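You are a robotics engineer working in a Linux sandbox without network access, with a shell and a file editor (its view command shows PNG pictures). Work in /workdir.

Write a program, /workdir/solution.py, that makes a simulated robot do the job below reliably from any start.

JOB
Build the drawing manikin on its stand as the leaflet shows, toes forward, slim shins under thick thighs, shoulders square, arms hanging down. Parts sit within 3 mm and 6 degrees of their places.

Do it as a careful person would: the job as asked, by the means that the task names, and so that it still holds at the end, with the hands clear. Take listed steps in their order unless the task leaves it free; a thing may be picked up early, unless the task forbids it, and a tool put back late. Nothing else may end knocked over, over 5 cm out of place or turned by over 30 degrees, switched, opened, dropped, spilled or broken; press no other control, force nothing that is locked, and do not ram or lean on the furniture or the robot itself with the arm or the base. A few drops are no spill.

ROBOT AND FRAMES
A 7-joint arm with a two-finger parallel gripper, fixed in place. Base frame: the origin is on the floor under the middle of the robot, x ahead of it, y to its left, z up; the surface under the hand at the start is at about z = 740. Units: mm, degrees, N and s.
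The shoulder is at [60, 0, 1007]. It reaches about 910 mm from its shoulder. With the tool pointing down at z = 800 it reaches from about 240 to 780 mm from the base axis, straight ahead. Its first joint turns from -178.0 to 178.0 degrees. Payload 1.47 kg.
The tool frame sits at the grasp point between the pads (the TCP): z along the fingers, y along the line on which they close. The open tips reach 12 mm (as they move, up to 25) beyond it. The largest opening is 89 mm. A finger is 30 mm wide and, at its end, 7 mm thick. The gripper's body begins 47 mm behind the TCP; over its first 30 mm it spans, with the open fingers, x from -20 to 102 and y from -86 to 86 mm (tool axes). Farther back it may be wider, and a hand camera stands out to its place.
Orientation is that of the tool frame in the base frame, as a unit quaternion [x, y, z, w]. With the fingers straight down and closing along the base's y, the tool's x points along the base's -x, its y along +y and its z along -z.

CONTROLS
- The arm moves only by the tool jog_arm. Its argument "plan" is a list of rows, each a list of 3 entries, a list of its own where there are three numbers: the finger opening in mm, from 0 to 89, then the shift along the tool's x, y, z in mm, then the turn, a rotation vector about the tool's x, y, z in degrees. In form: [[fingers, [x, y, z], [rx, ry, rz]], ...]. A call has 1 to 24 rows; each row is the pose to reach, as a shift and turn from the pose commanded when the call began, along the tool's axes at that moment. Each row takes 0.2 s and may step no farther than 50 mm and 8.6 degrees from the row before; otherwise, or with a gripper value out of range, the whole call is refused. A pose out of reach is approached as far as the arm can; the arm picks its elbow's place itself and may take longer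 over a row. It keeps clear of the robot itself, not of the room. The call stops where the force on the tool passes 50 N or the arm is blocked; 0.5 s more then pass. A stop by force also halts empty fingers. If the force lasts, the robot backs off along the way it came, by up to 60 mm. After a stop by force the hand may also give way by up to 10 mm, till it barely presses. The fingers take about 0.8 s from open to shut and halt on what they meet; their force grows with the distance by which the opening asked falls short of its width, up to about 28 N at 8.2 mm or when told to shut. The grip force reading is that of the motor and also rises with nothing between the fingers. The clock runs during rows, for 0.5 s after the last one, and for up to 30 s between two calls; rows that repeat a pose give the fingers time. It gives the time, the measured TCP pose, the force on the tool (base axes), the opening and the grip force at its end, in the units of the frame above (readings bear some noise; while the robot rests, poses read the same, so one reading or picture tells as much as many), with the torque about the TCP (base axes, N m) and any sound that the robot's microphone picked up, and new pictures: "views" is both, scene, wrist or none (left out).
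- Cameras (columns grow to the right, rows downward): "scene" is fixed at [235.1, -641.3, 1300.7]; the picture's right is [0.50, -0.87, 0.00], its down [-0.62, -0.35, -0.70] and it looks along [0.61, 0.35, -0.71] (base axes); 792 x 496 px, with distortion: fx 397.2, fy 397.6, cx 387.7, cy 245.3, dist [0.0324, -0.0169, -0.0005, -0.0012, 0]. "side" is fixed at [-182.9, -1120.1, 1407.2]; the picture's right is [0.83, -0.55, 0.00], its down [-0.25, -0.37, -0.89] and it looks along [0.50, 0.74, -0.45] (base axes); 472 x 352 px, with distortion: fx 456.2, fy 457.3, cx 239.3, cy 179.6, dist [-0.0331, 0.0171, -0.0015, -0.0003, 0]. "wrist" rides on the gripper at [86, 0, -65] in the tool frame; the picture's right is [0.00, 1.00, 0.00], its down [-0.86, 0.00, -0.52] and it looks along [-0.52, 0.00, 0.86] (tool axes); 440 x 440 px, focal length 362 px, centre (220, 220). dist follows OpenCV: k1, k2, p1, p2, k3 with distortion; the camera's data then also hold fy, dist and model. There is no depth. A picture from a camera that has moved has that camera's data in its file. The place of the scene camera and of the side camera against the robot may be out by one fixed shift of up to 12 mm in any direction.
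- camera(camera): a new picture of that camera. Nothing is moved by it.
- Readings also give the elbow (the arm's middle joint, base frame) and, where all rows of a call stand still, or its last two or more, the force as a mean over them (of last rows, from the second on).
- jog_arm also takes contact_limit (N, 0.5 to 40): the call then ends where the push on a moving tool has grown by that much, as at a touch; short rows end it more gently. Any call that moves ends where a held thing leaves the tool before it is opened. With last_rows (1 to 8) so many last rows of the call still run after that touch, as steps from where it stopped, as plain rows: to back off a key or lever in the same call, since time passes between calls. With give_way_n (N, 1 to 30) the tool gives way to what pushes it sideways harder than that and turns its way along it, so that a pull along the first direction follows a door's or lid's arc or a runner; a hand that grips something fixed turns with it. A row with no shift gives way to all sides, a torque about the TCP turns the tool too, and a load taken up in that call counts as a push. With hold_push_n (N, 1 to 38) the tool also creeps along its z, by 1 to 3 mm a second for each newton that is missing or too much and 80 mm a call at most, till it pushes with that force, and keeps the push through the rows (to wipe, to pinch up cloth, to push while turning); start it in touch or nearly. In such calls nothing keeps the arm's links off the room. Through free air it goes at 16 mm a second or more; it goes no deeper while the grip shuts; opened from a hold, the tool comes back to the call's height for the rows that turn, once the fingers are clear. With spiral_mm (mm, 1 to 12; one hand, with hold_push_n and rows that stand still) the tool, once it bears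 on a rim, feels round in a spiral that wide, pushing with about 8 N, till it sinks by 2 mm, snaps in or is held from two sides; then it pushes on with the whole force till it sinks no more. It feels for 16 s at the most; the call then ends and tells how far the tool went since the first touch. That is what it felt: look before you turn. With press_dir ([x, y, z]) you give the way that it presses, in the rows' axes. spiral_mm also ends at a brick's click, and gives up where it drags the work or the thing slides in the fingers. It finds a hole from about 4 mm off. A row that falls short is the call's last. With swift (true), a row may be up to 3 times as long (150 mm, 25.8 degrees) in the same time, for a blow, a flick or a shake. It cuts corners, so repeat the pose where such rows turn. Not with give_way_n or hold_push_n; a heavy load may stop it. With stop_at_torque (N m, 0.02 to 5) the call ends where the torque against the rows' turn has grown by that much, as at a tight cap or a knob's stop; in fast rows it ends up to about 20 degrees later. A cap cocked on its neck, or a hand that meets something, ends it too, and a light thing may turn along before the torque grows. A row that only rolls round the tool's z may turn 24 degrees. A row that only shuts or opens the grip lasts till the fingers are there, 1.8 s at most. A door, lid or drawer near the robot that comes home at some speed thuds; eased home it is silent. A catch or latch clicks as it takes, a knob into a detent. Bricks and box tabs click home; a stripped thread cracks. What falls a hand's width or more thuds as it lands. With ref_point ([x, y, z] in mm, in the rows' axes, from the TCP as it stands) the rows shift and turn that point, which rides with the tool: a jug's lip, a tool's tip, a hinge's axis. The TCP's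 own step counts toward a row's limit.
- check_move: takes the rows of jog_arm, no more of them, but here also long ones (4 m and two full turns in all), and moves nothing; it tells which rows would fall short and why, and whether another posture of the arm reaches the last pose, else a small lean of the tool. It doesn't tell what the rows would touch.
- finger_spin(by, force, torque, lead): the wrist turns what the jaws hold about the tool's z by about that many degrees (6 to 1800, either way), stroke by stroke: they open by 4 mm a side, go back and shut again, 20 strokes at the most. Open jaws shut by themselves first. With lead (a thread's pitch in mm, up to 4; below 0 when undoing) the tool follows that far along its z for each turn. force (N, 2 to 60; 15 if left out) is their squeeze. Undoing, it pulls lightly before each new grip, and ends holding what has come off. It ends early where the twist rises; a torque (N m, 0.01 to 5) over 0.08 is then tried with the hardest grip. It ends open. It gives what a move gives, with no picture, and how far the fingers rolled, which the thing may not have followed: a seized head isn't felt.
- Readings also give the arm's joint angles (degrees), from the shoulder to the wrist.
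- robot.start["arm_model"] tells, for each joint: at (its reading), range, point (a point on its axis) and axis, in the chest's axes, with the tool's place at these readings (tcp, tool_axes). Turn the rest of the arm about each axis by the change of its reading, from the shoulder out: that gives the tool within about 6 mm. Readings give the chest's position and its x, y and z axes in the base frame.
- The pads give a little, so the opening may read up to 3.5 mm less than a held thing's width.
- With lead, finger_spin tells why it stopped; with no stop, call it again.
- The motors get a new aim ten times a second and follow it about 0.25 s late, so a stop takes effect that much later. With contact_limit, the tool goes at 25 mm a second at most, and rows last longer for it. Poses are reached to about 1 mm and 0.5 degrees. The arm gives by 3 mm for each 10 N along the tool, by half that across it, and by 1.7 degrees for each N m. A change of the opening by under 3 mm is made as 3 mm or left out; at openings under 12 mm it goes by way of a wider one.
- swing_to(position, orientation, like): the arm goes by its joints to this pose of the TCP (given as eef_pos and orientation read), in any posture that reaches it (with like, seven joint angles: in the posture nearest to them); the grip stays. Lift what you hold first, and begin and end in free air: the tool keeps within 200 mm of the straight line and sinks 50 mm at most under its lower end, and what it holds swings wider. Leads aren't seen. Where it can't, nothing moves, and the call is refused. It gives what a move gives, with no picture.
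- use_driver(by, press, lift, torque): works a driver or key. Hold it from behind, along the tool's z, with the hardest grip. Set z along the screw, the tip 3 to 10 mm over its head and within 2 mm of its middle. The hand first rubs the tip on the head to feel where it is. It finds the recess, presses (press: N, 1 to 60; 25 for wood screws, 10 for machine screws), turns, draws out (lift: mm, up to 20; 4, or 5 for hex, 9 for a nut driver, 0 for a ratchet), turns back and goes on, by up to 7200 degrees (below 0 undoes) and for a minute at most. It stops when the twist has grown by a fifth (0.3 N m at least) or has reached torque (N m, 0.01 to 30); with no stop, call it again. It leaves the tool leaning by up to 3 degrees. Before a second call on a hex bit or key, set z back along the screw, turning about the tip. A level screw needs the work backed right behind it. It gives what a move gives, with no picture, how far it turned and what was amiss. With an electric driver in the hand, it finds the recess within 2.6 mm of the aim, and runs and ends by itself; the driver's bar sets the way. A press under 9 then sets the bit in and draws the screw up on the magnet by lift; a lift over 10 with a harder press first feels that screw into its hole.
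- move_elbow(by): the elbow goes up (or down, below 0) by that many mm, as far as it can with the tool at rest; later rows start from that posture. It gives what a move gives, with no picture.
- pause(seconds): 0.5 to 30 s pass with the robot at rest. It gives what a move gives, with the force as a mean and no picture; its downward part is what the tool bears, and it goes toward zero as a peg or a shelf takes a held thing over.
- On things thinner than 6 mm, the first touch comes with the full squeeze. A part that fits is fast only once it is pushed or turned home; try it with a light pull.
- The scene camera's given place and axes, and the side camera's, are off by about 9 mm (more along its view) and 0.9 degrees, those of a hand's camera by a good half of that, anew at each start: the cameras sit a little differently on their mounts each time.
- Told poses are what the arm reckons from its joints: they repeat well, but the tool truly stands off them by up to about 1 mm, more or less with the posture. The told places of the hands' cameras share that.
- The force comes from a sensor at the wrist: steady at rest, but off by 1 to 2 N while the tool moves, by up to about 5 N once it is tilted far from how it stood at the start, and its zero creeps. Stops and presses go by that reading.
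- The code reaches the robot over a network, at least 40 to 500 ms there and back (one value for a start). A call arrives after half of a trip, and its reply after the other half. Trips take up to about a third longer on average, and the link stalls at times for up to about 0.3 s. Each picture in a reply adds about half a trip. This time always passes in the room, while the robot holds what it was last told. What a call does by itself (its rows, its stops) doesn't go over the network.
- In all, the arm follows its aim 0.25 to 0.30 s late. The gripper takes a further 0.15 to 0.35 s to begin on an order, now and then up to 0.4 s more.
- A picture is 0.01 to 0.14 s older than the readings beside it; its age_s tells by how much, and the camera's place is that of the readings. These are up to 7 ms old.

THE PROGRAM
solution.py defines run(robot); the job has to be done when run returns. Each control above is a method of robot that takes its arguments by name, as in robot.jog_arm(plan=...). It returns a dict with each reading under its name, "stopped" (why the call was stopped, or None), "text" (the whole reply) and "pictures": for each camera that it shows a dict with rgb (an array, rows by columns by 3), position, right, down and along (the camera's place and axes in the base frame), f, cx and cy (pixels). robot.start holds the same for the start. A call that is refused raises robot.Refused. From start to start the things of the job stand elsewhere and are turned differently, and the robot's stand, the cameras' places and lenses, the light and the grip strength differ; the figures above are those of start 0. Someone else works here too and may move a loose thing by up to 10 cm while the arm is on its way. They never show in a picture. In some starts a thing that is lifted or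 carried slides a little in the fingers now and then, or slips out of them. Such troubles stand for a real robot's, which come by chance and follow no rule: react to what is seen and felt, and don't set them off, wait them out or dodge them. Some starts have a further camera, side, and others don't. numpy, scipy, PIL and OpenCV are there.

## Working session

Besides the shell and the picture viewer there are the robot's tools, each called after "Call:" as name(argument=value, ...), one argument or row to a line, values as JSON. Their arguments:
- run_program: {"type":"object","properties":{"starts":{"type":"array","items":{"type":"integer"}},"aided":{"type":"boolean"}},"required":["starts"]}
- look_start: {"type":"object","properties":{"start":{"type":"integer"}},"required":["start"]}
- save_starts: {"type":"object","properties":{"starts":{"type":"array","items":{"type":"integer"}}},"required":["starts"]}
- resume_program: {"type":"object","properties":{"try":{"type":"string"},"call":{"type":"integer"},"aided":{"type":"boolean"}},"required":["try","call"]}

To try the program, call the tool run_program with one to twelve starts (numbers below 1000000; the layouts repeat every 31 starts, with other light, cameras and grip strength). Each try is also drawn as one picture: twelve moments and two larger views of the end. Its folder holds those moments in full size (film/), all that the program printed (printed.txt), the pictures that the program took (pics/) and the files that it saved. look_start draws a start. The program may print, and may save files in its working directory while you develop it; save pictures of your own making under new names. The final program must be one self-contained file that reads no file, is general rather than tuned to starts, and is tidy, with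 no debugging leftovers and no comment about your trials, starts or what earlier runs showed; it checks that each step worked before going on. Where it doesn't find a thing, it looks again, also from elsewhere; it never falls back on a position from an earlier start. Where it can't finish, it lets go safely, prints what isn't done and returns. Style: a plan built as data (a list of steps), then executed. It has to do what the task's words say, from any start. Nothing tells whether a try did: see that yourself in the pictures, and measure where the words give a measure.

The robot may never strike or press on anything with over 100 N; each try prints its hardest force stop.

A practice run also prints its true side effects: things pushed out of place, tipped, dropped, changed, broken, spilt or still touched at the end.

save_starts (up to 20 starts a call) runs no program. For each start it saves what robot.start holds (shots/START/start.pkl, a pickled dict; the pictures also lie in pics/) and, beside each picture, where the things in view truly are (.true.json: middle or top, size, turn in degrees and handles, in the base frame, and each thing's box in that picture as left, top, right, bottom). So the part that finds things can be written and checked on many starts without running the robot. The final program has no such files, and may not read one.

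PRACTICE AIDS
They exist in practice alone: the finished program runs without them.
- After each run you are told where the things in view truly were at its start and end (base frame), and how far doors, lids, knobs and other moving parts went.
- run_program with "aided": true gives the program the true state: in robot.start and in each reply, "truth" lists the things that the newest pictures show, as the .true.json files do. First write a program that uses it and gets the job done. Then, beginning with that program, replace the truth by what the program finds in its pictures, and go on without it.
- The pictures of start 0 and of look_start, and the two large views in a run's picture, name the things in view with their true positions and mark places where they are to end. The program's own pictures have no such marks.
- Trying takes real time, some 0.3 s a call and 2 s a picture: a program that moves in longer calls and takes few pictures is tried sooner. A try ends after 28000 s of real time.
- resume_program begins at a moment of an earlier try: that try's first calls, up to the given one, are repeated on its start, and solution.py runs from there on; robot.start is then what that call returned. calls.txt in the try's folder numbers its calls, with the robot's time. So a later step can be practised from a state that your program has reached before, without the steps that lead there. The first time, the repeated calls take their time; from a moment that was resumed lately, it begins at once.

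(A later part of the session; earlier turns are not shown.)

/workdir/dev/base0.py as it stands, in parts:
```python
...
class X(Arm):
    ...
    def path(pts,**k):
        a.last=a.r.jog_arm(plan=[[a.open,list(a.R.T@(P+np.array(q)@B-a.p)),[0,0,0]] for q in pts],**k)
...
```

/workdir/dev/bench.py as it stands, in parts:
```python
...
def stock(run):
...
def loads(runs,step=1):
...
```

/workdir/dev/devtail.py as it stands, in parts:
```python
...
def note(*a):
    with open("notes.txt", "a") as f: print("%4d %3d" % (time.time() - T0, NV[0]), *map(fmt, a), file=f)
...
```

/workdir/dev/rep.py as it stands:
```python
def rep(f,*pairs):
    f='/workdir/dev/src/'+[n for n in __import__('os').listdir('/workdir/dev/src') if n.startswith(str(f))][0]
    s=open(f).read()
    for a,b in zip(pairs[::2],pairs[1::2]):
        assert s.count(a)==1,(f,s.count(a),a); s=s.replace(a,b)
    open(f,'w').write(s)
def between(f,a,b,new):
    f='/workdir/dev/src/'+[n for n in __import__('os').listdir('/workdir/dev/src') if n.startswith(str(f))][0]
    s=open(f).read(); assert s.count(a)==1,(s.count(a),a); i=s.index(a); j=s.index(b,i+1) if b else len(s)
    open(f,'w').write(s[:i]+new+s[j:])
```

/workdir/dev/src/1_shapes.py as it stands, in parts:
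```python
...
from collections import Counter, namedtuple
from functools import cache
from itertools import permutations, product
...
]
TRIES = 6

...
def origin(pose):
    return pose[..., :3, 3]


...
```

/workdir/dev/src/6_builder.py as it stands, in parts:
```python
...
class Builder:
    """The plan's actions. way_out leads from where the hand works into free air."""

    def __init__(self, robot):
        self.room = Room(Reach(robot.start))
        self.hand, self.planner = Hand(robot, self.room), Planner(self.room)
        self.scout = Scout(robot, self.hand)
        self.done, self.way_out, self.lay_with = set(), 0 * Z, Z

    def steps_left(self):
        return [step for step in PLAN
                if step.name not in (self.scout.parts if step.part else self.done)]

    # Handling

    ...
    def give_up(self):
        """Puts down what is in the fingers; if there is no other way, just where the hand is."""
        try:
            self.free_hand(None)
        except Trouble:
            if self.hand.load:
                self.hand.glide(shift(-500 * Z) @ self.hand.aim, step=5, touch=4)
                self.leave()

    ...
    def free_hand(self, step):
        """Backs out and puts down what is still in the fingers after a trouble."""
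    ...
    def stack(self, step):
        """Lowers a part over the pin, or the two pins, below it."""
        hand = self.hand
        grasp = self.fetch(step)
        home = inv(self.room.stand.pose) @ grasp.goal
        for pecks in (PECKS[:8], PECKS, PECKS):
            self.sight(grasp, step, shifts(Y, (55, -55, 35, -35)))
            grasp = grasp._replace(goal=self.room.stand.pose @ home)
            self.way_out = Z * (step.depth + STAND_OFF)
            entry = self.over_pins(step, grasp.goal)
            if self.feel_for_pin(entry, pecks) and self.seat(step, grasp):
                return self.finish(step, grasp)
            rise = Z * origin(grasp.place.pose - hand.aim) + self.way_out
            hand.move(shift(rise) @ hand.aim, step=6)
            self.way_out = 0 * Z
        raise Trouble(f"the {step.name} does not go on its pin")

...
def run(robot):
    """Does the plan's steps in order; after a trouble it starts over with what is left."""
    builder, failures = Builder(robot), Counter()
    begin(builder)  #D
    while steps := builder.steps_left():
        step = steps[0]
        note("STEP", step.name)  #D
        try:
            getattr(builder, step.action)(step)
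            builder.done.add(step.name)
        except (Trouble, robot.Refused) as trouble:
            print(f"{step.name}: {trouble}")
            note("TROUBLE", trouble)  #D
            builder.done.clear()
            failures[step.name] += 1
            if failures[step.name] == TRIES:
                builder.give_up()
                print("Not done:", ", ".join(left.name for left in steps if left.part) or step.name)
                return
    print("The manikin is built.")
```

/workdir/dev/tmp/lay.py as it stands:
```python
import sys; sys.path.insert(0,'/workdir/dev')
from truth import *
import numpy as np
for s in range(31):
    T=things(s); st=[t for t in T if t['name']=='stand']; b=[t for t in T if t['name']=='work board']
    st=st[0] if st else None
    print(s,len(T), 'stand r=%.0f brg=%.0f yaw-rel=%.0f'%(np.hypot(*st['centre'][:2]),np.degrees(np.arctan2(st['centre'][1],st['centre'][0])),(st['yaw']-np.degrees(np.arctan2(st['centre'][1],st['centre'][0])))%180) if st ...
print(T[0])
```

```bash
cd /workdir/dev; cat > tmp/e1.py <<'E'
import sys; sys.path.insert(0,'/workdir/dev')
from rep import *
rep(6,'''            rise = Z * origin(grasp.place.pose - hand.aim) + self.way_out
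''','''            rise = Z * (origin(grasp.place.pose - hand.aim) + self.way_out)
''',
'''        try:
            self.free_hand(None)
        except Trouble:
            if self.hand.load:
''','''        with suppress(*self.troubles):
            self.free_hand(None)
        with suppress(*self.troubles):
            if self.hand.load:
''',
'''    """The plan's actions. way_out leads from where the hand works into free air."""
''','''    """The plan's actions.

    way_out leads from where the hand works into free air. A ValueError counts among the
    troubles: it comes of pictures that leave a fit nothing to work on.
    """
''',
'''        self.done, self.way_out, self.lay_with = set(), 0 * Z, Z
''','''        self.done, self.way_out, self.lay_with = set(), 0 * Z, Z
        self.troubles = (Trouble, ValueError, robot.Refused)
''',
'''        except (Trouble, robot.Refused) as trouble:
''','''        except builder.troubles as trouble:
''',
'''            note("TROUBLE", trouble)  #D
''','''            note("TROUBLE", trouble, *([] if isinstance(trouble, Trouble) else [traceback.format_exc()]))  #D
''')
rep(1,'''from functools import cache''','''from contextlib import suppress
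from functools import cache''','TRIES = 6','TRIES = 8   # how often a step may fail before the job is given up')
E
python tmp/e1.py; grep -n "load *=" *.py tmp/*.py | cut -c1-200; cat tmp/slips.py; cat tail2.py; cat rv.py
```

```text
resume.py:21:        if held: h.load = (t, inv(h.pose) @ t.pose); h.gripped = D['gripped']; h.opening = 0
rv.py:16:        if held: h.load=(t,inv(h.pose)@t.pose); h.gripped=D.get("gripped",h.load[1])
import sys,glob,re,numpy as np
for d in sorted(sum((glob.glob(f'/workdir/runs/{r}_*') for r in sys.argv[1:]),[])):
    L=open(d+'/notes.txt').readlines(); out=[]; n=0
    for i,l in enumerate(L):
        if ' width ' in l:
            name=L[i-1].split()[3]; n+=1; first=True
            for k,m in enumerate(L[i+1:]):
                if ' width ' in m or ' after ' in m or 'STEP' in m: break
                if 'slipped' in m: out.append(f'#{n}{name}:DROP{"" if k==0 else "(late)"}+{int(m.split()[0])-int(l.split()[0])}s'); break
                if ' load ' in m and first:
                    v=np.array(re.findall(r'\[([^\]]*)\]',m)[0].split(),float); first=False
                    if np.linalg.norm(v[:3])>2 or abs(v[4])>5: out.append(f'#{n}{name}:{v[[0,2,4]].round(1).tolist()}')
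    print(d[14:],n,*out)
TRIES = 4
from vis import *
import vis,glob
def fmt(x):
    if isinstance(x, (float, np.floating)): return "%.2f" % x
    if isinstance(x, (list, tuple)): return "(" + " ".join(map(fmt, x)) + ")"
    return str(x)
vis.note=lambda *a:print(*map(fmt,a)); vis.vec=vec=lambda T:np.r_[origin(T),turn_vector(T)]
def rd(run): return run if '/' in run else glob.glob(f'/workdir/runs/{run.replace("_","_start")}')[0]
def state(run,n):
    d=rd(run); st=pickle.load(open(d+'/start.pkl','rb')); D=pickle.load(open(d+'/v/%03d.pkl'%n,'rb'))
    b=Builder(type('R',(),dict(start=st))); r,h,s=b.room,b.hand,b.scout; e=s.eye
    r.set_board(D['board']); r.studs=D['studs']; e.error,e.white,e.vividness=D['error'],D['white'],D['vividness']; h.pose=h.aim=D['pose']; h.joints=D['joints']; h.width=D['width']; P={}
    for name,pose,home,step,held in D['things']:
        t=Thing(SHAPES[name],pose); t.home=home; r.things.append(t)
        if step: P[step]=t
        if held: h.load=(t,inv(h.pose)@t.pose); h.gripped=D.get("gripped",h.load[1])
    s.parts={p.name:P[p.name] for p in PLAN if p.name in P}; r.stand=P.get('stand'); b.truth=D['truth']
    return b,e.view(D['pic'])
def getview(b,run,n):
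    D=pickle.load(open(rd(run)+'/v/%03d.pkl'%n,'rb')); b.hand.width=D["width"]; b.hand.pose=D["pose"]; return b.scout.eye.view(D['pic'])
def tr(run,n,names=None):
    D=pickle.load(open(rd(run)+'/v/%03d.pkl'%n,'rb')); return [(t['name'][8:],t['centre'],t['yaw'],t['tilt']) for t in D['truth'] or [] if not names or t['name'][8:] in names]
if __name__=='__main__':
    ims=[]
    for n in map(int,sys.argv[2:]):
        b,v=state(sys.argv[1],n); im=np.ascontiguousarray(draw(b.scout.eye,v,b.room.things,S=2 if len(sys.argv)<7 else 1)); cv2.putText(im,str(n),(5,20),0,.7,(255,0,0),2); ims.append(im)
    mont(ims,2 if len(ims)<5 else 4)
```

```bash
cd /workdir/dev; sed -i 's/h.load = (t, inv/h.load = Load(t, inv/' resume.py; sed -i 's/h.load=(t,inv/h.load=Load(t,inv/' rv.py; echo "TRIES = 5" > tail2.py; python build.py tail2.py; head -12 vis.py; export OMP_NUM_THREADS=1; python tmp/slips.py 031 032 036; cat tmp/t12.py | head -30
```

```text
2024 lines
import sys,time,pickle,os
src=''.join(open('/workdir/dev/src/'+f).read() for f in sorted(os.listdir('/workdir/dev/src')) if f[0] in '123456')
for a,b in getattr(sys,'PATCH',[]): assert a in src,a; src=src.replace(a,b)
open(f'/tmp/m{os.getpid()}.py','w').write(src); exec(compile(src,f'/tmp/m{os.getpid()}.py','exec'))
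from mont import mont
np.set_printoptions(precision=2,suppress=True,linewidth=200)
def load(path):
    D=pickle.load(open(path,'rb')); st=D['start']; room=Room(Reach(st)); hand=Hand(type('R',(),dict(start=st)),room); eye=Eye(hand,st)
    return D,room,hand,eye
def truths(L):
    T={}
    for l in L:
031_start1 12 #12head:DROP+6s
031_start10 11 #11head:DROP+7s
031_start13 5 #2foot:[-3.3, 0.1, 0.2] #3foot:DROP(late)+28s
031_start14 13
031_start2 12 #2foot:DROP+6s #3foot:[2.3, -0.4, 0.2] #9hips:[0.4, 3.6, -0.4] #12head:DROP+4s
031_start20 17
031_start21 15 #6foot:[-3.0, 0.2, 0.1] #12hips:DROP+7s #13hips:[0.5, 2.0, 0.1] #15chest:DROP+6s
031_start25 13
031_start3 13
031_start30 15 #2foot:[-3.2, -0.1, -1.2] #14arm:[0.6, 1.2, -0.7]
031_start7 15 #6thigh:DROP+7s
031_start8 13 #2foot:[-2.1, 0.1, 0.2]
032_start1 28 #5shin:DROP+11s #9hips:DROP+4s #10hips:DROP+12s #11hips:DROP+4s #16arm:DROP+15s
032_start10 22 #2foot:DROP+10s #13waist:DROP+9s #15chest:[-3.5, 4.4, 0.6] #18arm:DROP+24s
032_start11 14 #5thigh:DROP+4s
032_start13 13
032_start15 17
032_start16 13
032_start17 14
032_start18 19 #4shin:DROP+10s #6shin:DROP+3s #9thigh:DROP+7s #11hips:DROP+12s #12hips:DROP+6s #13hips:[2.3, 2.5, -0.9]
032_start19 18 #2foot:DROP+3s
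032_start2 22
032_start21 19 #4foot:DROP+10s #16head:DROP+9s
032_start25 15
036_start43 15
036_start53 13
036_start54 15
036_start55 12 #1foot:[-2.2, 0.3, -0.0] #2foot:[-2.6, 0.2, -0.3]
036_start57 15
036_start58 13
036_start59 14 #5shin:[-2.9, -1.1, 1.8]
036_start60 16 #3foot:DROP+9s #11chest:[1.9, 1.7, 0.4]
036_start62 18 #3foot:DROP+7s #5foot:DROP+2s #6foot:DROP+3s #7foot:[2.8, -0.3, 0.4]
036_start66 15
036_start67 15
036_start71 14
import sys; sys.path.insert(0,'/workdir/dev')
from lay import *
# wrong-side arms
for s in map(int,sys.argv[1:]):
  for side in (1,-1):
    st,room,hand,eye=world(s); pl=Planner(room); stand=room.stand=[t for t in room.things if t.shape.name=='stand'][0]; stand.home=np.eye(4)
    room.studs=room.studs[KDTree(np.vstack([carry(t.pose,t.shape.cloud) for t in room.things])).query(room.studs)[0]>8]
    d=pl.stand_turn(stand); stand.pose=stand.pose@turn(Z*d)
    if axis(stand.pose,1)@origin(stand.pose)<0: stand.pose=stand.pose@turn(Z*180)
    i=len(PLAN)-2; p=PLAN[i]
    for q in PLAN[4:i]:
        t=[t for t in room.things if t.home is None and t.shape.name==q.part][0]; t.home=placed(q); t.pose=stand.pose@t.home
    t=[t for t in room.things if t.home is None][0]
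    if t.up()[1]*side<0: t.pose=t.pose@turn(Z*180)
    out=f'{s:2d} side {side} r={norm(origin(stand.pose)[:2]):.0f} costs {pl.arm_costs(stand.pose[None],p)[:,0].round()}'; t0=time.time(); q=hand.joints
    try:
        for pat in (130,250,np.inf,np.inf,np.inf):
            g,direct=pl.next_grasp(stand.pose,p,PLAN[i+1:],pat)
            room.route(q,g.pick.empty,g.way.opening); room.route(g.pick.laden,g.place.laden,g.way.grip.width,(g.thing,inv(g.hold))); q=g.place.empty
            g.thing.pose=g.goal; out+=f' {"D" if direct else "P"}[{g.cost:.0f} {angle(axis(g.pick.pose,2),-Z):.0f}/{angle(axis(g.place.pose,2),-Z):.0f} h{origin(g.hold).round()}'+('' if direct else f' up{g.thing.up().round(1)}')+']'
            if direct: break
            room.settle(t)
            if t.up()[2]<-.5:
                c=t.point(Z*136)+70*unit(-axis(t.pose,2)*(1,1,0)); up=t.shape.rests[int(t.up()[1]<0)]; h=heading(axis(t.pose,2)); t.pose=t.shape.resting(up,0,*c[:2],749); t.pose=t.shape.resting(up,h-heading(axis(t.pose,2)),*c[:2],749); out+=f' uv{carry(inv(room.board),c)[:2].round()}'
        else: out+=' FAIL loop'
    except Trouble as e: out+=f' FAIL {e}'
    print(out,round(time.time()-t0),flush=True)
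```

```bash
cd /workdir/dev; export OMP_NUM_THREADS=1; (timeout 400 python tmp/t12.py 3 2>&1 | tail -5) & (timeout 400 python -c "
from bench import *
stock('036_57'); loads(['036_57'],6)" 2>&1 | tail -14); wait
```

```text
Traceback (most recent call last):
  File "<string>", line 3, in <module>
    stock('036_57'); loads(['036_57'],6)
    ~~~~~^^^^^^^^^^
  File "/workdir/dev/bench.py", line 10, in stock
    d=rd(run); st=pickle.load(open(d+'/start.pkl','rb')); b=Builder(type('R',(),dict(start=st))); s=b.scout; n=[0]; T=list(st['truth'])
                                                            ~~~~~~~^^^^^^^^^^^^^^^^^^^^^^^^^^^^^
  File "/tmp/m10302.py", line 1597, in __init__
    self.troubles = (Trouble, ValueError, robot.Refused)
                                          ^^^^^^^^^^^^^
AttributeError: type object 'R' has no attribute 'Refused'
                                              ~~~~~~~~~~^^^^^^^^^^^^^^^^^^^^^^^^^^^^^^^^^^^^^^^^^^^^^^^^^^^^^^^^^^^^^^^^^^^
  File "/tmp/m10300.py", line 520, in route
    obstacles = thinned(self.obstacles(but=[load.thing] if load else ()), 8)
                                            ^^^^^^^^^^
AttributeError: 'tuple' object has no attribute 'thing'
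```

```bash
cd /workdir/dev; export OMP_NUM_THREADS=1; sed -i "s/dict(start=st)/dict(start=st,Refused=KeyError)/" bench.py rv.py vis.py; sed -i 's/(g.thing,inv(g.hold))/Load(g.thing,inv(g.hold))/' tmp/t12.py; (timeout 500 python tmp/t12.py 3 2>&1 | tail -5) & (timeout 500 python -c "
from bench import *
stock('036_57'); loads(['036_57'],6)" 2>&1 | tail -14); wait
```

```text
 3 side 1 r=526 costs [100.   4.] D[50 10/90 h[ 6. 22. 73.]] 3
 3 side -1 r=526 costs [100.   4.] P[396 17/92 h[ -0. -25.  15.] up[ 0.   0.3 -1. ]] uv[-351.  -50.] D[50 10/90 h[ 6. 22. 73.]] 19
036_57 missing [] err 0.47 max 1.0 match 1.00 min 0.98 [-6.77  0.36 -2.26  0.05  0.03 -0.47] 31s
foot       2 mean [ 0.88  0.58 -0.16 -0.31 -0.23 -0.18 -0.2  -0.16] sd [0.07 0.05 0.71 0.07 0.86 0.11 0.05 0.29] low 0
shin       2 mean [ 0.79  0.64  0.14 -0.27 -0.25 -0.02  0.04  0.04] sd [0.06 0.05 0.04 0.23 0.03 0.2  0.02 0.01] low 0
thigh      2 mean [ 0.86  0.46  0.04 -0.35 -0.1   0.14  0.14  0.03] sd [0.02 0.17 0.09 0.29 0.17 0.64 0.16 0.09] low 0
hips       1 mean [ 0.93  0.27 -0.66  0.22 -0.04  0.    0.    0.  ] sd [0. 0. 0. 0. 0. 0. 0. 0.] low 0
waist ball 1 mean [ 0.94  0.67 -0.18  0.33  0.32 -0.22 -0.5   0.23] sd [0. 0. 0. 0. 0. 0. 0. 0.] low 0
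chest      1 mean [ 0.56  0.67  0.17  0.11  0.28 -0.22  0.14 -0.67] sd [0. 0. 0. 0. 0. 0. 0. 0.] low 1
head       1 mean [ 0.78  0.    0.79 -0.91 -0.1  -0.02  0.28 -0.12] sd [0. 0. 0. 0. 0. 0. 0. 0.] low 0
arm        2 mean [ 0.98  0.32  0.34  0.34 -0.58  2.6  -0.01 -0.09] sd [0.   0.2  0.08 0.1  0.03 1.   0.14 0.02] low 0
```

Call:
run_program(
  starts=[1,10,18,21,2,7,13,100,101,102,103,104],
  aided=true,
)

```text
start 1: the program ran to its end; ended at 2237 s after 1218 calls; force stops 0; side effects: none; picture: runs/037_start1/film.png
truly, at the start (base frame, mm): manikin stand middle [648.0, 267.0, 774.0], turned 32.0 degrees; manikin foot middle [443.0, 605.0, 757.0], turned 155.0 degrees; manikin shin middle [459.0, 201.0, 791.0], turned 133.0 degrees; manikin thigh middle [240.0, 401.0, 795.0], turned 72.0 degrees; manikin foot middle [479.0, 267.0, 757.0], turned 51.0 degrees; manikin shin middle [493.0, 150.0, 791.0], turned 106.0 degrees; manikin thigh middle [525.0, 197.0, 795.0], turned 16.0 degrees; manikin hips middle [349.0, 648.0, 783.0], turned 10.0 degrees; manikin waist ball middle [309.0, 316.0, 759.0], turned -11.0 degrees; manikin chest middle [626.0, 30.0, 787.0], turned -42.0 degrees; manikin head middle [647.0, -40.0, 775.0], turned 119.0 degrees; manikin arm middle [274.0, 550.0, 757.0], turned 134.0 degrees; manikin arm middle [814.0, -3.0, 757.0], turned -46.0 degrees
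truly, at the end (base frame, mm): manikin stand middle [649.0, 267.0, 774.0], turned 67.0 degrees; manikin foot middle [646.0, 290.0, 777.0], turned -112.0 degrees; manikin shin middle [642.0, 248.0, 827.0], turned -123.0 degrees; manikin thigh middle [657.0, 285.0, 901.0], turned 96.0 degrees; manikin foot middle [631.0, 253.0, 777.0], turned -113.0 degrees; manikin shin middle [657.0, 285.0, 827.0], turned -58.0 degrees; manikin thigh middle [642.0, 248.0, 901.0], turned -142.0 degrees; manikin hips middle [649.0, 266.0, 967.0], turned 67.0 degrees; manikin waist ball middle [649.0, 266.0, 977.0], turned 132.0 degrees; manikin chest middle [649.0, 266.0, 1025.0], turned -112.0 degrees; manikin head middle [649.0, 266.0, 1075.0], turned 113.0 degrees; manikin arm middle [662.0, 296.0, 975.0], turned 67.0 degrees; manikin arm middle [637.0, 236.0, 975.0], turned -113.0 degrees; manikin work board middle [543.0, 273.0, 750.0], turned -46.0 degrees; manikin leaflet middle [805.0, 456.0, 873.0], turned -49.0 degrees
left arm: there is no good grip on the arm
left arm: there is no good grip on the arm
left arm: there is no good grip on the arm
left arm: there is no good grip on the arm
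The manikin is built.

start 10: the program ran to its end; ended at 890 s after 518 calls; force stops 0; side effects: none; picture: runs/037_start10/film.png
truly, at the start (base frame, mm): manikin stand middle [559.0, 272.0, 774.0], turned -175.0 degrees; manikin foot middle [486.0, 149.0, 757.0], turned 57.0 degrees; manikin shin middle [348.0, 177.0, 791.0], turned -138.0 degrees; manikin thigh middle [286.0, 499.0, 795.0], turned -140.0 degrees; manikin foot middle [714.0, 145.0, 757.0], turned 98.0 degrees; manikin shin middle [758.0, -33.0, 782.0], turned 149.0 degrees; manikin thigh middle [763.0, 193.0, 795.0], turned -22.0 degrees; manikin hips middle [289.0, 590.0, 783.0], turned -24.0 degrees; manikin waist ball middle [344.0, 382.0, 759.0], turned -164.0 degrees; manikin chest middle [396.0, 148.0, 787.0], turned -136.0 degrees; manikin head middle [644.0, -63.0, 775.0], turned -58.0 degrees; manikin arm middle [170.0, 571.0, 757.0], turned 135.0 degrees; manikin arm middle [716.0, 24.0, 757.0], turned -45.0 degrees; manikin work board middle [442.0, 296.0, 750.0], turned -45.0 degrees; manikin leaflet middle [653.0, 536.0, 873.0], turned -53.0 degrees
truly, at the end (base frame, mm): manikin stand middle [560.0, 272.0, 774.0], turned 175.0 degrees; manikin foot middle [579.0, 258.0, 777.0], turned -6.0 degrees; manikin shin middle [580.0, 271.0, 827.0], turned -110.0 degrees; manikin thigh middle [580.0, 271.0, 901.0], turned -94.0 degrees; manikin foot middle [539.0, 262.0, 777.0], turned -5.0 degrees; manikin shin middle [540.0, 274.0, 827.0], turned -162.0 degrees; manikin thigh middle [540.0, 274.0, 901.0], turned -50.0 degrees; manikin hips middle [560.0, 273.0, 967.0], turned -5.0 degrees; manikin waist ball middle [561.0, 273.0, 977.0],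 turned 71.0 degrees; manikin chest middle [561.0, 272.0, 1025.0], turned 176.0 degrees; manikin head middle [561.0, 272.0, 1075.0], turned 160.0 degrees; manikin arm middle [529.0, 275.0, 975.0], turned 176.0 degrees; manikin arm middle [592.0, 270.0, 975.0], turned -5.0 degrees; manikin work board middle [442.0, 296.0, 750.0], turned -45.0 degrees
The manikin is built.

start 18: the program ran to its end; ended at 1314 s after 695 calls; force stops 0; side effects: none; picture: runs/037_start18/film.png
truly, at the start (base frame, mm): manikin stand middle [309.0, 257.0, 774.0], turned -128.0 degrees; manikin foot middle [267.0, 437.0, 757.0], turned 32.0 degrees; manikin shin middle [325.0, 575.0, 791.0], turned 18.0 degrees; manikin thigh middle [374.0, 341.0, 795.0], turned -69.0 degrees; manikin foot middle [561.0, 325.0, 757.0], turned 47.0 degrees; manikin shin middle [569.0, 113.0, 791.0], turned 22.0 degrees; manikin thigh middle [674.0, 31.0, 795.0], turned 79.0 degrees; manikin hips middle [274.0, 600.0, 783.0], turned -136.0 degrees; manikin waist ball middle [117.0, 406.0, 759.0], turned 149.0 degrees; manikin chest middle [538.0, 213.0, 787.0], turned -155.0 degrees; manikin head middle [335.0, 132.0, 775.0], turned -140.0 degrees; manikin arm middle [157.0, 521.0, 757.0], turned 137.0 degrees; manikin arm middle [719.0, -11.0, 757.0], turned -43.0 degrees; manikin work board middle [437.0, 254.0, 750.0], turned -43.0 degrees
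truly, at the end (base frame, mm): manikin stand middle [309.0, 257.0, 774.0], turned -127.0 degrees; manikin foot middle [312.0, 280.0, 777.0], turned -128.0 degrees; manikin shin middle [297.0, 241.0, 827.0], turned -95.0 degrees; manikin thigh middle [321.0, 273.0, 901.0], turned -65.0 degrees; manikin foot middle [288.0, 248.0, 777.0], turned -127.0 degrees; manikin shin middle [321.0, 273.0, 827.0], turned 2.0 degrees; manikin thigh middle [297.0, 241.0, 901.0], turned -61.0 degrees; manikin hips middle [309.0, 257.0, 967.0], turned -127.0 degrees; manikin waist ball middle [309.0, 257.0, 977.0], turned 23.0 degrees; manikin chest middle [309.0, 257.0, 1025.0], turned 53.0 degrees; manikin head middle [309.0, 257.0, 1075.0], turned 85.0 degrees; manikin arm middle [289.0, 231.0, 975.0], turned -127.0 degrees; manikin arm middle [328.0, 282.0, 975.0], turned 53.0 degrees; manikin work board middle [437.0, 254.0, 750.0], turned -43.0 degrees; manikin leaflet middle [639.0, 508.0, 873.0], turned -46.0 degrees
left shin: the shin slipped in the fingers
waist ball: the fingers missed the waist ball
head: the head slipped in the fingers
The manikin is built.

start 21: the program ran to its end; ended at 1375 s after 761 calls; force stops 0; side effects: none; picture: runs/037_start21/film.png
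truly, at the start (base frame, mm): manikin stand middle [519.0, 417.0, 774.0], turned -79.0 degrees; manikin foot middle [378.0, 222.0, 755.0], turned 157.0 degrees; manikin shin middle [444.0, 259.0, 791.0], turned 165.0 degrees; manikin thigh middle [598.0, 301.0, 795.0], turned -142.0 degrees; manikin foot middle [745.0, 287.0, 757.0], turned 9.0 degrees; manikin shin middle [674.0, 195.0, 791.0], turned 79.0 degrees; manikin thigh middle [518.0, 103.0, 795.0], turned -135.0 degrees; manikin hips middle [359.0, 578.0, 783.0], turned 141.0 degrees; manikin waist ball middle [470.0, 561.0, 759.0], turned 159.0 degrees; manikin chest middle [813.0, 193.0, 787.0], turned 88.0 degrees; manikin head middle [595.0, 97.0, 775.0], turned 152.0 degrees; manikin arm middle [214.0, 625.0, 757.0], turned 135.0 degrees; manikin arm middle [761.0, 79.0, 757.0], turned -45.0 degrees
truly, at the end (base frame, mm): manikin stand middle [518.0, 417.0, 774.0], turned -94.0 degrees; manikin foot middle [505.0, 398.0, 777.0], turned -94.0 degrees; manikin shin middle [520.0, 437.0, 827.0], turned -79.0 degrees; manikin thigh middle [517.0, 397.0, 901.0], turned -33.0 degrees; manikin foot middle [508.0, 438.0, 777.0], turned -96.0 degrees; manikin shin middle [517.0, 397.0, 827.0], turned 83.0 degrees; manikin thigh middle [520.0, 437.0, 901.0], turned -35.0 degrees; manikin hips middle [519.0, 417.0, 967.0], turned 86.0 degrees; manikin waist ball middle [519.0, 417.0, 977.0], turned -140.0 degrees; manikin chest middle [518.0, 417.0, 1025.0], turned 86.0 degrees; manikin head middle [518.0, 417.0, 1075.0], turned -41.0 degrees; manikin arm middle [521.0, 448.0, 975.0], turned 86.0 degrees; manikin arm middle [516.0, 385.0, 975.0], turned -94.0 degrees; manikin work board middle [486.0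, 351.0, 750.0], turned -45.0 degrees
right foot: the foot slipped in the fingers
left shin: the shin slipped in the fingers
left arm: the arm sits badly in the fingers
The manikin is built.

start 2: the program ran to its end; ended at 1023 s after 628 calls; force stops 0; side effects: none; picture: runs/037_start2/film.png
truly, at the start (base frame, mm): manikin stand middle [617.0, 105.0, 774.0], turned 154.0 degrees; manikin foot middle [337.0, 342.0, 757.0], turned -108.0 degrees; manikin shin middle [105.0, 463.0, 791.0], turned 30.0 degrees; manikin thigh middle [302.0, 272.0, 795.0], turned -9.0 degrees; manikin foot middle [394.0, 375.0, 757.0], turned -163.0 degrees; manikin shin middle [609.0, -48.0, 791.0], turned -102.0 degrees; manikin thigh middle [721.0, 172.0, 795.0], turned 86.0 degrees; manikin hips middle [178.0, 424.0, 783.0], turned -175.0 degrees; manikin waist ball middle [376.0, 445.0, 759.0], turned -115.0 degrees; manikin chest middle [632.0, 253.0, 787.0], turned -60.0 degrees; manikin head middle [412.0, 192.0, 775.0], turned -117.0 degrees; manikin arm middle [155.0, 547.0, 757.0], turned 135.0 degrees; manikin arm middle [699.0, -1.0, 757.0], turned -45.0 degrees
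truly, at the end (base frame, mm): manikin stand middle [617.0, 105.0, 774.0], turned 153.0 degrees; manikin foot middle [593.0, 103.0, 777.0], turned -28.0 degrees; manikin shin middle [599.0, 114.0, 827.0], turned 73.0 degrees; manikin thigh middle [635.0, 96.0, 901.0], turned -15.0 degrees; manikin foot middle [630.0, 85.0, 777.0], turned -26.0 degrees; manikin shin middle [634.0, 96.0, 827.0], turned -120.0 degrees; manikin thigh middle [599.0, 114.0, 901.0], turned -29.0 degrees; manikin hips middle [617.0, 104.0, 967.0], turned -27.0 degrees; manikin waist ball middle [617.0, 104.0, 977.0], turned -85.0 degrees; manikin chest middle [617.0, 104.0, 1025.0], turned 153.0 degrees; manikin head middle [617.0, 104.0, 1075.0], turned 145.0 degrees; manikin arm middle [589.0, 119.0, 975.0], turned 154.0 degrees; manikin arm middle [646.0, 90.0, 975.0], turned -27.0 degrees
left foot: the foot slipped in the fingers
right foot: the foot sits badly in the fingers
The manikin is built.

start 7: the program ran to its end; ended at 874 s after 507 calls; force stops 0; side effects: none; picture: runs/037_start7/film.png
truly, at the start (base frame, mm): manikin stand middle [361.0, 265.0, 774.0], turned 139.0 degrees; manikin foot middle [9.0, 505.0, 757.0], turned 92.0 degrees; manikin shin middle [297.0, 195.0, 791.0], turned 5.0 degrees; manikin thigh middle [357.0, 465.0, 795.0], turned -144.0 degrees; manikin foot middle [446.0, 155.0, 757.0], turned 93.0 degrees; manikin shin middle [444.0, 50.0, 791.0], turned -112.0 degrees; manikin thigh middle [715.0, 198.0, 795.0], turned 48.0 degrees; manikin hips middle [134.0, 501.0, 783.0], turned -105.0 degrees; manikin waist ball middle [295.0, 391.0, 759.0], turned -156.0 degrees; manikin chest middle [539.0, 119.0,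 787.0], turned 83.0 degrees; manikin head middle [750.0, 116.0, 775.0], turned -138.0 degrees; manikin arm middle [92.0, 588.0, 757.0], turned 137.0 degrees; manikin arm middle [653.0, 56.0, 757.0], turned -43.0 degrees; manikin work board middle [371.0, 321.0, 750.0], turned -43.0 degrees
truly, at the end (base frame, mm): manikin stand middle [360.0, 266.0, 774.0], turned -146.0 degrees; manikin foot middle [350.0, 245.0, 777.0], turned 34.0 degrees; manikin shin middle [343.0, 255.0, 827.0], turned 147.0 degrees; manikin thigh middle [376.0, 277.0, 901.0], turned 128.0 degrees; manikin foot middle [383.0, 267.0, 777.0], turned 33.0 degrees; manikin shin middle [376.0, 277.0, 827.0], turned 47.0 degrees; manikin thigh middle [343.0, 255.0, 901.0], turned 180.0 degrees; manikin hips middle [360.0, 266.0, 967.0], turned -147.0 degrees; manikin waist ball middle [360.0, 266.0, 977.0], turned 80.0 degrees; manikin chest middle [360.0, 266.0, 1025.0], turned 34.0 degrees; manikin head middle [360.0, 266.0, 1075.0], turned -19.0 degrees; manikin arm middle [333.0, 249.0, 975.0], turned -146.0 degrees; manikin arm middle [386.0, 284.0, 975.0], turned 33.0 degrees; manikin leaflet middle [647.0, 478.0, 873.0], turned -45.0 degrees; manikin work board middle [371.0, 321.0, 750.0], turned -43.0 degrees
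The manikin is built.

start 13: the program ran to its end; ended at 1097 s after 658 calls; force stops 0; side effects: none; picture: runs/037_start13/film.png
truly, at the start (base frame, mm): manikin stand middle [528.0, 444.0, 774.0], turned -45.0 degrees; manikin foot middle [300.0, 612.0, 757.0], turned -152.0 degrees; manikin shin middle [417.0, 356.0, 791.0], turned 6.0 degrees; manikin thigh middle [517.0, 315.0, 795.0], turned 158.0 degrees; manikin foot middle [413.0, 519.0, 757.0], turned -145.0 degrees; manikin shin middle [595.0, 511.0, 791.0], turned 90.0 degrees; manikin thigh middle [575.0, 352.0, 795.0], turned 169.0 degrees; manikin hips middle [233.0, 512.0, 783.0], turned -5.0 degrees; manikin waist ball middle [271.0, 416.0, 759.0], turned 173.0 degrees; manikin chest middle [643.0, 398.0, 787.0], turned -62.0 degrees; manikin head middle [520.0, 179.0, 775.0], turned 166.0 degrees; manikin arm middle [226.0, 689.0, 757.0], turned 135.0 degrees; manikin arm middle [769.0, 138.0, 757.0], turned -45.0 degrees
truly, at the end (base frame, mm): manikin stand middle [528.0, 444.0, 774.0], turned -89.0 degrees; manikin foot middle [516.0, 424.0, 777.0], turned -90.0 degrees; manikin shin middle [528.0, 464.0, 827.0], turned 88.0 degrees; manikin thigh middle [528.0, 424.0, 901.0], turned -27.0 degrees; manikin foot middle [516.0, 464.0, 777.0], turned -90.0 degrees; manikin shin middle [528.0, 424.0, 827.0], turned -57.0 degrees; manikin thigh middle [528.0, 464.0, 901.0], turned 165.0 degrees; manikin hips middle [528.0, 444.0, 967.0], turned 92.0 degrees; manikin waist ball middle [524.0, 523.0, 759.0], turned -124.0 degrees; manikin chest middle [643.0, 398.0, 787.0], turned -62.0 degrees; manikin head middle [520.0, 179.0, 775.0], turned 166.0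 degrees; manikin arm middle [228.0, 687.0, 755.0], turned 135.0 degrees; manikin arm middle [767.0, 140.0, 755.0], turned -45.0 degrees; manikin work board middle [496.0, 412.0, 750.0], turned -45.0 degrees; manikin leaflet middle [758.0, 611.0, 873.0], turned -53.0 degrees
left shin: the shin slipped in the fingers
left shin: the shin slipped in the fingers
waist ball: the waist ball slipped in the fingers
waist ball: the waist ball is out of the hand's reach
waist ball: the waist ball is out of the hand's reach
waist ball: the waist ball is out of the hand's reach
waist ball: the waist ball is out of the hand's reach
Not done: waist ball, chest, head, left arm, right arm

start 100: the program ran to its end; ended at 884 s after 528 calls; force stops 0; side effects: none; picture: runs/037_start100/film.png
truly, at the start (base frame, mm): manikin stand middle [361.0, 265.0, 774.0], turned 139.0 degrees; manikin foot middle [9.0, 505.0, 757.0], turned 92.0 degrees; manikin shin middle [297.0, 195.0, 791.0], turned 5.0 degrees; manikin thigh middle [357.0, 465.0, 795.0], turned -144.0 degrees; manikin foot middle [446.0, 155.0, 757.0], turned 93.0 degrees; manikin shin middle [444.0, 50.0, 791.0], turned -112.0 degrees; manikin thigh middle [715.0, 198.0, 795.0], turned 48.0 degrees; manikin hips middle [134.0, 501.0, 783.0], turned -105.0 degrees; manikin waist ball middle [295.0, 392.0, 759.0], turned -156.0 degrees; manikin chest middle [539.0, 119.0, 787.0], turned 83.0 degrees; manikin head middle [750.0, 116.0, 775.0], turned -138.0 degrees; manikin arm middle [92.0, 588.0, 757.0], turned 137.0 degrees; manikin arm middle [653.0, 56.0, 757.0], turned -43.0 degrees; manikin work board middle [371.0, 321.0, 750.0], turned -43.0 degrees; manikin leaflet middle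 [647.0, 478.0, 873.0], turned -45.0 degrees
truly, at the end (base frame, mm): manikin stand middle [361.0, 266.0, 774.0], turned -142.0 degrees; manikin foot middle [338.0, 263.0, 777.0], turned -141.0 degrees; manikin shin middle [377.0, 278.0, 827.0], turned 143.0 degrees; manikin thigh middle [346.0, 253.0, 901.0], turned 136.0 degrees; manikin foot middle [370.0, 287.0, 777.0], turned -141.0 degrees; manikin shin middle [345.0, 253.0, 827.0], turned 34.0 degrees; manikin thigh middle [377.0, 278.0, 901.0], turned 175.0 degrees; manikin hips middle [362.0, 266.0, 967.0], turned -141.0 degrees; manikin waist ball middle [361.0, 266.0, 977.0], turned 82.0 degrees; manikin chest middle [362.0, 265.0, 1025.0], turned 39.0 degrees; manikin head middle [362.0, 265.0, 1075.0], turned -130.0 degrees; manikin arm middle [387.0, 285.0, 975.0], turned 39.0 degrees; manikin arm middle [337.0, 245.0, 975.0], turned -140.0 degrees; manikin leaflet middle [647.0, 478.0, 873.0], turned -45.0 degrees; manikin work board middle [371.0, 321.0, 750.0], turned -43.0 degrees
The manikin is built.

start 101: the program ran to its end; ended at 993 s after 601 calls; force stops 0; side effects: none; picture: runs/037_start101/film.png
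truly, at the start (base frame, mm): manikin stand middle [349.0, 384.0, 774.0], turned -168.0 degrees; manikin foot middle [147.0, 452.0, 757.0], turned 176.0 degrees; manikin shin middle [76.0, 432.0, 791.0], turned 15.0 degrees; manikin thigh middle [342.0, 563.0, 795.0], turned -2.0 degrees; manikin foot middle [730.0, 137.0, 757.0], turned 130.0 degrees; manikin shin middle [390.0, 59.0, 782.0], turned -141.0 degrees; manikin thigh middle [516.0, 303.0, 795.0], turned 128.0 degrees; manikin hips middle [226.0, 246.0, 783.0], turned 64.0 degrees; manikin waist ball middle [147.0, 539.0, 759.0], turned 135.0 degrees; manikin chest middle [375.0, 221.0, 787.0], turned 9.0 degrees; manikin head middle [452.0, 179.0, 775.0], turned 54.0 degrees; manikin arm middle [117.0, 579.0, 757.0], turned 135.0 degrees; manikin arm middle [663.0, 32.0, 757.0], turned -45.0 degrees; manikin work board middle [389.0, 304.0, 750.0], turned -45.0 degrees
truly, at the end (base frame, mm): manikin stand middle [348.0, 384.0, 774.0], turned -148.0 degrees; manikin foot middle [371.0, 385.0, 777.0], turned 33.0 degrees; manikin shin middle [365.0, 395.0, 827.0], turned -54.0 degrees; manikin thigh middle [332.0, 373.0, 901.0], turned 174.0 degrees; manikin foot middle [338.0, 363.0, 777.0], turned 32.0 degrees; manikin shin middle [331.0, 373.0, 827.0], turned -56.0 degrees; manikin thigh middle [365.0, 395.0, 901.0], turned -67.0 degrees; manikin hips middle [349.0, 384.0, 967.0], turned 33.0 degrees; manikin waist ball middle [349.0, 384.0, 977.0], turned 65.0 degrees; manikin chest middle [349.0, 384.0, 1025.0], turned 33.0 degrees; manikin head middle [349.0, 384.0, 1075.0], turned 60.0 degrees; manikin arm middle [322.0, 367.0, 975.0], turned -147.0 degrees; manikin arm middle [376.0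, 401.0, 975.0], turned 34.0 degrees; manikin leaflet middle [654.0, 444.0, 873.0], turned -46.0 degrees; manikin work board middle [389.0, 304.0, 750.0], turned -45.0 degrees
left foot: the foot slipped in the fingers
The manikin is built.

start 102: the program ran to its end; ended at 1089 s after 565 calls; force stops 0; side effects: none; picture: runs/037_start102/film.png
truly, at the start (base frame, mm): manikin stand middle [520.0, -141.0, 774.0], turned -17.0 degrees; manikin foot middle [500.0, -282.0, 757.0], turned -58.0 degrees; manikin shin middle [543.0, 237.0, 791.0], turned -23.0 degrees; manikin thigh middle [323.0, 158.0, 795.0], turned -25.0 degrees; manikin foot middle [501.0, -552.0, 755.0], turned -10.0 degrees; manikin shin middle [405.0, -427.0, 791.0], turned 16.0 degrees; manikin thigh middle [377.0, -45.0, 795.0], turned -17.0 degrees; manikin hips middle [471.0, 169.0, 783.0], turned 150.0 degrees; manikin waist ball middle [425.0, 38.0, 759.0], turned 99.0 degrees; manikin chest middle [571.0, -393.0, 787.0], turned -180.0 degrees; manikin head middle [423.0, -246.0, 775.0], turned -87.0 degrees; manikin arm middle [439.0, 284.0, 757.0], turned 89.0 degrees; manikin arm middle [421.0, -488.0, 757.0], turned -91.0 degrees; manikin work board middle [428.0, -102.0, 750.0], turned -91.0 degrees
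truly, at the end (base frame, mm): manikin stand middle [521.0, -139.0, 774.0], turned -32.0 degrees; manikin foot middle [531.0, -159.0, 777.0], turned -32.0 degrees; manikin shin middle [538.0, -149.0, 827.0], turned 138.0 degrees; manikin thigh middle [504.0, -128.0, 901.0], turned -157.0 degrees; manikin foot middle [498.0, -139.0, 777.0], turned -30.0 degrees; manikin shin middle [504.0, -128.0, 827.0], turned 8.0 degrees; manikin thigh middle [538.0, -149.0, 901.0], turned 5.0 degrees; manikin hips middle [521.0, -139.0, 967.0], turned 148.0 degrees; manikin waist ball middle [521.0, -139.0, 977.0], turned 177.0 degrees; manikin chest middle [521.0, -139.0, 1025.0], turned -32.0 degrees; manikin head middle [521.0, -139.0, 1075.0], turned -83.0 degrees; manikin arm middle [494.0, -122.0, 975.0], turned 147.0 degrees; manikin arm middle [548.0, -156.0, 975.0], turned -32.0 degrees; manikin work board middle [428.0, -102.0, 750.0], turned -91.0 degrees
The manikin is built.

start 103: the program ran to its end; ended at 969 s after 608 calls; force stops 0; side effects: none; picture: runs/037_start103/film.png
truly, at the start (base frame, mm): manikin stand middle [559.0, 272.0, 774.0], turned -175.0 degrees; manikin foot middle [486.0, 149.0, 757.0], turned 57.0 degrees; manikin shin middle [348.0, 177.0, 791.0], turned -138.0 degrees; manikin thigh middle [286.0, 499.0, 795.0], turned -140.0 degrees; manikin foot middle [714.0, 145.0, 757.0], turned 98.0 degrees; manikin shin middle [758.0, -33.0, 782.0], turned 149.0 degrees; manikin thigh middle [763.0, 193.0, 795.0], turned -22.0 degrees; manikin hips middle [289.0, 590.0, 783.0], turned -24.0 degrees; manikin waist ball middle [344.0, 382.0, 759.0], turned -164.0 degrees; manikin chest middle [396.0, 148.0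, 787.0], turned -136.0 degrees; manikin head middle [644.0, -63.0, 775.0], turned -58.0 degrees; manikin arm middle [170.0, 571.0, 757.0], turned 135.0 degrees; manikin arm middle [716.0, 24.0, 757.0], turned -45.0 degrees; manikin work board middle [442.0, 296.0, 750.0], turned -45.0 degrees
truly, at the end (base frame, mm): manikin stand middle [560.0, 272.0, 774.0], turned 175.0 degrees; manikin foot middle [579.0, 258.0, 777.0], turned -5.0 degrees; manikin shin middle [580.0, 270.0, 827.0], turned -104.0 degrees; manikin thigh middle [580.0, 270.0, 901.0], turned -73.0 degrees; manikin foot middle [539.0, 262.0, 777.0], turned -4.0 degrees; manikin shin middle [540.0, 274.0, 827.0], turned -74.0 degrees; manikin thigh middle [540.0, 274.0, 901.0], turned -53.0 degrees; manikin hips middle [560.0, 272.0, 967.0], turned -5.0 degrees; manikin waist ball middle [560.0, 272.0, 977.0], turned -129.0 degrees; manikin chest middle [560.0, 272.0, 1025.0], turned 176.0 degrees; manikin head middle [560.0, 272.0, 1075.0], turned 151.0 degrees; manikin arm middle [528.0, 275.0, 975.0], turned 174.0 degrees; manikin arm middle [592.0, 269.0, 975.0], turned -5.0 degrees; manikin work board middle [442.0, 296.0, 750.0], turned -45.0 degrees
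right shin: the shin slipped in the fingers
The manikin is built.

start 104: the program ran to its end; ended at 1046 s after 642 calls; force stops 0; side effects: none; picture: runs/037_start104/film.png
truly, at the start (base frame, mm): manikin stand middle [255.0, 273.0, 774.0], turned -122.0 degrees; manikin foot middle [495.0, 189.0, 757.0], turned 22.0 degrees; manikin shin middle [414.0, 221.0, 791.0], turned 6.0 degrees; manikin thigh middle [374.0, 457.0, 795.0], turned 59.0 degrees; manikin foot middle [460.0, 411.0, 757.0], turned 62.0 degrees; manikin shin middle [735.0, 106.0, 791.0], turned 179.0 degrees; manikin thigh middle [520.0, 8.0, 795.0], turned 122.0 degrees; manikin hips middle [303.0, 595.0, 783.0], turned 149.0 degrees; manikin waist ball middle [345.0, 332.0, 759.0], turned 113.0 degrees; manikin chest middle [577.0, 126.0, 787.0], turned 104.0 degrees; manikin head middle [690.0, 203.0, 775.0], turned -176.0 degrees; manikin arm middle [123.0, 562.0, 757.0], turned 135.0 degrees; manikin arm middle [674.0, 20.0, 757.0], turned -45.0 degrees
truly, at the end (base frame, mm): manikin stand middle [254.0, 272.0, 774.0], turned -122.0 degrees; manikin foot middle [254.0, 295.0, 777.0], turned -121.0 degrees; manikin shin middle [244.0, 255.0, 827.0], turned 166.0 degrees; manikin thigh middle [244.0, 255.0, 901.0], turned -117.0 degrees; manikin foot middle [233.0, 261.0, 777.0], turned -122.0 degrees; manikin shin middle [264.0, 289.0, 827.0], turned -17.0 degrees; manikin thigh middle [265.0, 289.0, 901.0], turned 168.0 degrees; manikin hips middle [254.0, 272.0, 967.0], turned 59.0 degrees; manikin waist ball middle [254.0, 271.0, 977.0], turned -3.0 degrees; manikin chest middle [254.0, 272.0, 1025.0], turned 59.0 degrees; manikin head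 middle [254.0, 272.0, 1075.0], turned 139.0 degrees; manikin arm middle [237.0, 244.0, 975.0], turned -121.0 degrees; manikin arm middle [270.0, 299.0, 975.0], turned 59.0 degrees; manikin work board middle [398.0, 290.0, 750.0], turned -45.0 degrees; manikin leaflet middle [664.0, 492.0, 873.0], turned -51.0 degrees
left foot: the fingers missed the foot
The manikin is built.
```

```bash
cd /workdir/runs; sed -n '/STEP left arm/,$p' 037_start1/notes.txt | grep -vE "filled|patch|final" | cut -c1-190 | head -90
```

```text
1703  81 STEP left arm
1719  82 take arm 143.78 75.25 [ -6.02 -22.45  36.   -80.18 -61.52 -80.18] [-2.08  2.12  0.01] 1.00 162.00
1726  82 width 15.40 [ 0.1  -0.09 -0.21]
1745  83 load arm [  0.47  -4.24   1.96 -42.73   0.18   0.01] 0.99 0.00 191.00
1776  84 parked [-0.1  -0.99  0.03] 1.00
1785  85 take arm 69.91 27.50 [  0.   -21.49  73.   -69.28 -69.28 -69.28] [0.23 0.44 0.09] 1.00 191.00
1802  86 take arm 154.13 57.50 [-10.75 -18.62 100.   -90.73 -52.38 -90.73] [0.38 0.14 0.  ] 1.00 172.00
1811  86 width 18.20 [-0.22  0.13 -0.14]
1820  87 load arm [-0.39 -0.    0.    2.3   0.04 -0.49] 0.93 0.61 162.00
1845  88 parked [-0.56 -0.83  0.03] 1.00
1860  89 take arm 118.68 50 [-10.   -17.32 100.   -90.73 -52.38 -90.73] [ 0.05 -0.44  0.15] 1.00 172.00
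1869  89 width 18.20 [-0.32  0.05  0.03]
1881  90 load arm [ 0.19 -0.42  0.37 -2.73 -0.18 -0.52] 1.00 0.62 171.00
1905  91 parked [-0.5  -0.87  0.03] 1.00
1922  92 take arm 148.74 50 [-10.   -17.32 100.   -90.73 -52.38 -90.73] [-0.3  -0.09  0.14] 1.00 182.00
1930  92 width 18.20 [ 0.02 -0.22 -0.2 ]
1952  93 slid
1952  93 load arm [ 0.    0.    0.    0.05 -0.   -0.01] 1.00 0.71 213.00
1980  94 parked [-0.5  -0.87  0.03] 1.00
1980  94 TROUBLE there is no good grip on the arm
1980  94 STEP free hand
1981  94 STEP overview
2094 108 stock [-2.88  3.93 -3.9  -0.01  0.51  0.16] [543.13 270.65 749.  ] [ 648.99  266.33  749.      0.      0.   -112.64] () (stand left foot right foot left shin right shin left thigh r
2094 108 STEP stand
2094 108 STEP upright
2094 108 STEP left arm
2132 109 take arm 112.64 50 [-10.   -17.32 100.   -90.73 -52.38 -90.73] [ 0.1  -0.28  0.04] 1.00 176.00
2142 109 width 18.20 [-0.11 -0.24 -0.02]
2152 110 load arm [ 4.98 -0.14  0.48  1.31  1.46 -0.09] 0.98 0.54 167.00
2177 111 parked [-0.5  -0.87  0.03] 1.00
2193 112 take arm 153.75 50 [-10.   -17.32 100.   -90.73 -52.38 -90.73] [-0.02  0.02  0.05] 1.00 176.00
2201 112 width 18.20 [-0.52  0.02 -0.1 ]
2214 113 load arm [ 2.91 -0.21  0.43  0.7   1.03  0.13] 0.97 0.67 173.00
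2238 114 parked [-0.5  -0.87  0.03] 1.00
2253 115 take arm 113.10 50 [-10.   -17.32 100.   -90.73 -52.38 -90.73] [ 0.09 -0.34  0.11] 1.00 182.00
2261 115 width 18.20 [-0.32  0.11  0.32]
2270 116 load arm [ 0.27 -0.06  0.22  1.74  0.35 -0.69] 1.00 0.55 178.00
2295 117 parked [-0.5  -0.87  0.03] 1.00
2314 118 take arm 154.26 50 [-10.   -17.32 100.   -90.73 -52.38 -90.73] [0.22 0.01 0.08] 1.00 181.00
2322 118 width 18.20 [-0.31  0.19  0.34]
2332 119 load arm [-0.21 -0.21  0.21  0.12 -0.08 -0.23] 1.00 0.76 182.00
2356 120 parked [-0.49 -0.87  0.03] 1.00
2371 121 take arm 113.51 50 [-10.   -17.32 100.   -90.73 -52.38 -90.73] [ 0.1  -0.16  0.11] 1.00 180.00
2379 121 width 18.20 [0.66 0.49 0.17]
2396 122 load arm [-0.17 -0.14  0.23  1.63  0.02  0.48] 0.99 0.58 167.00
2421 123 parked [-0.49 -0.87  0.03] 1.00
2421 123 TROUBLE there is no good grip on the arm
2421 123 STEP free hand
2422 123 STEP overview
2528 137 stock [-2.88  3.93 -3.9  -0.01  0.51  0.16] [543.13 270.65 749.  ] [ 648.48  266.11  749.      0.      0.   -112.96] () (stand left foot right foot left shin right shin left thigh r
2528 137 STEP stand
2528 137 STEP upright
2528 137 STEP left arm
2567 138 take arm 156.79 50 [-10.   -17.32 100.   -90.73 -52.38 -90.73] [ 0.41 -0.1  -0.02] 1.00 174.00
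2575 138 width 18.20 [-0.2   0.44  0.41]
2588 139 load arm [ 2.01 -0.37  0.14 -1.59  1.68  0.13] 0.96 0.78 170.00
2613 140 parked [-0.5  -0.87  0.03] 1.00
2628 141 take arm 112.96 50 [-10.   -17.32 100.   -90.73 -52.38 -90.73] [-0.02  0.11  0.08] 1.00 182.00
2637 141 width 18.20 [-0.35  0.16 -0.39]
2650 142 load arm [-0.16 -0.08  0.35  1.26  0.07 -0.44] 1.00 0.50 170.00
2674 143 parked [-0.48 -0.87  0.03] 1.00
2690 144 take arm 153.86 50 [-10.   -17.32 100.   -90.73 -52.38 -90.73] [-0.1   0.03  0.1 ] 1.00 176.00
2698 144 width 18.20 [-0.35  0.13  0.02]
2708 145 load arm [ 0.19 -0.16 -0.06  1.35  0.26  0.1 ] 0.96 0.54 153.00
2730 146 parked [-0.49 -0.87  0.03] 1.00
2744 147 take arm 114.11 50 [-10.   -17.32 100.   -90.73 -52.38 -90.73] [0.14 0.15 0.13] 1.00 177.00
2751 147 width 18.20 [-0.16  0.51 -0.07]
2761 148 load arm [ 0.25 -0.09  0.17  1.17  0.02 -1.  ] 0.99 0.08 149.00
2785 149 parked [-0.58 -0.81  0.03] 1.00
2800 150 take arm 161.98 57.50 [-10.75 -18.62 100.   -90.73 -52.38 -90.73] [0.37 0.28 0.15] 1.00 163.00
2808 150 width 18.20 [-0.17 -0.35 -0.17]
2818 151 load arm [ 0.25 -0.03  0.6  -1.12  1.17 -1.81] 1.00 0.58 164.00
2841 152 parked [-0.49 -0.87  0.03] 1.00
2841 152 TROUBLE there is no good grip on the arm
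2841 152 STEP free hand
2843 152 STEP overview
2944 166 stock [-2.88  3.93 -3.9  -0.01  0.51  0.16] [543.13 270.65 749.  ] [ 648.4   266.13  749.      0.      0.   -112.55] () (stand left foot right foot left shin right shin left thigh r
2944 166 STEP stand
2944 166 STEP upright
2944 166 STEP left arm
2984 167 take arm 114.81 50 [-10.   -17.32 100.   -90.73 -52.38 -90.73] [-0.53 -0.32  0.05] 1.00 180.00
2991 167 width 18.20 [-0.16  0.59  0.19]
3006 168 load arm [ 1.49  0.18  0.51  6.75  0.58 -0.06] 1.00 0.06 141.00
3029 169 parked [-0.49 -0.87  0.03] 1.00
3043 170 take arm 154.25 50 [-10.   -17.32 100.   -90.73 -52.38 -90.73] [-0.33  0.1   0.07] 1.00 171.00
3051 170 width 18.20 [-0.38  0.32 -0.03]
3061 171 load arm [ 0.21 -0.11 -0.06  2.01  0.47  0.39] 0.99 0.35 149.00
3085 172 parked [-0.48 -0.88  0.03] 1.00
3099 173 take arm 115.52 50 [-10.   -17.32 100.   -90.73 -52.38 -90.73] [-0.06  0.25  0.11] 1.00 176.00
3107 173 width 18.20 [-1.05 -0.31  0.7 ]
```

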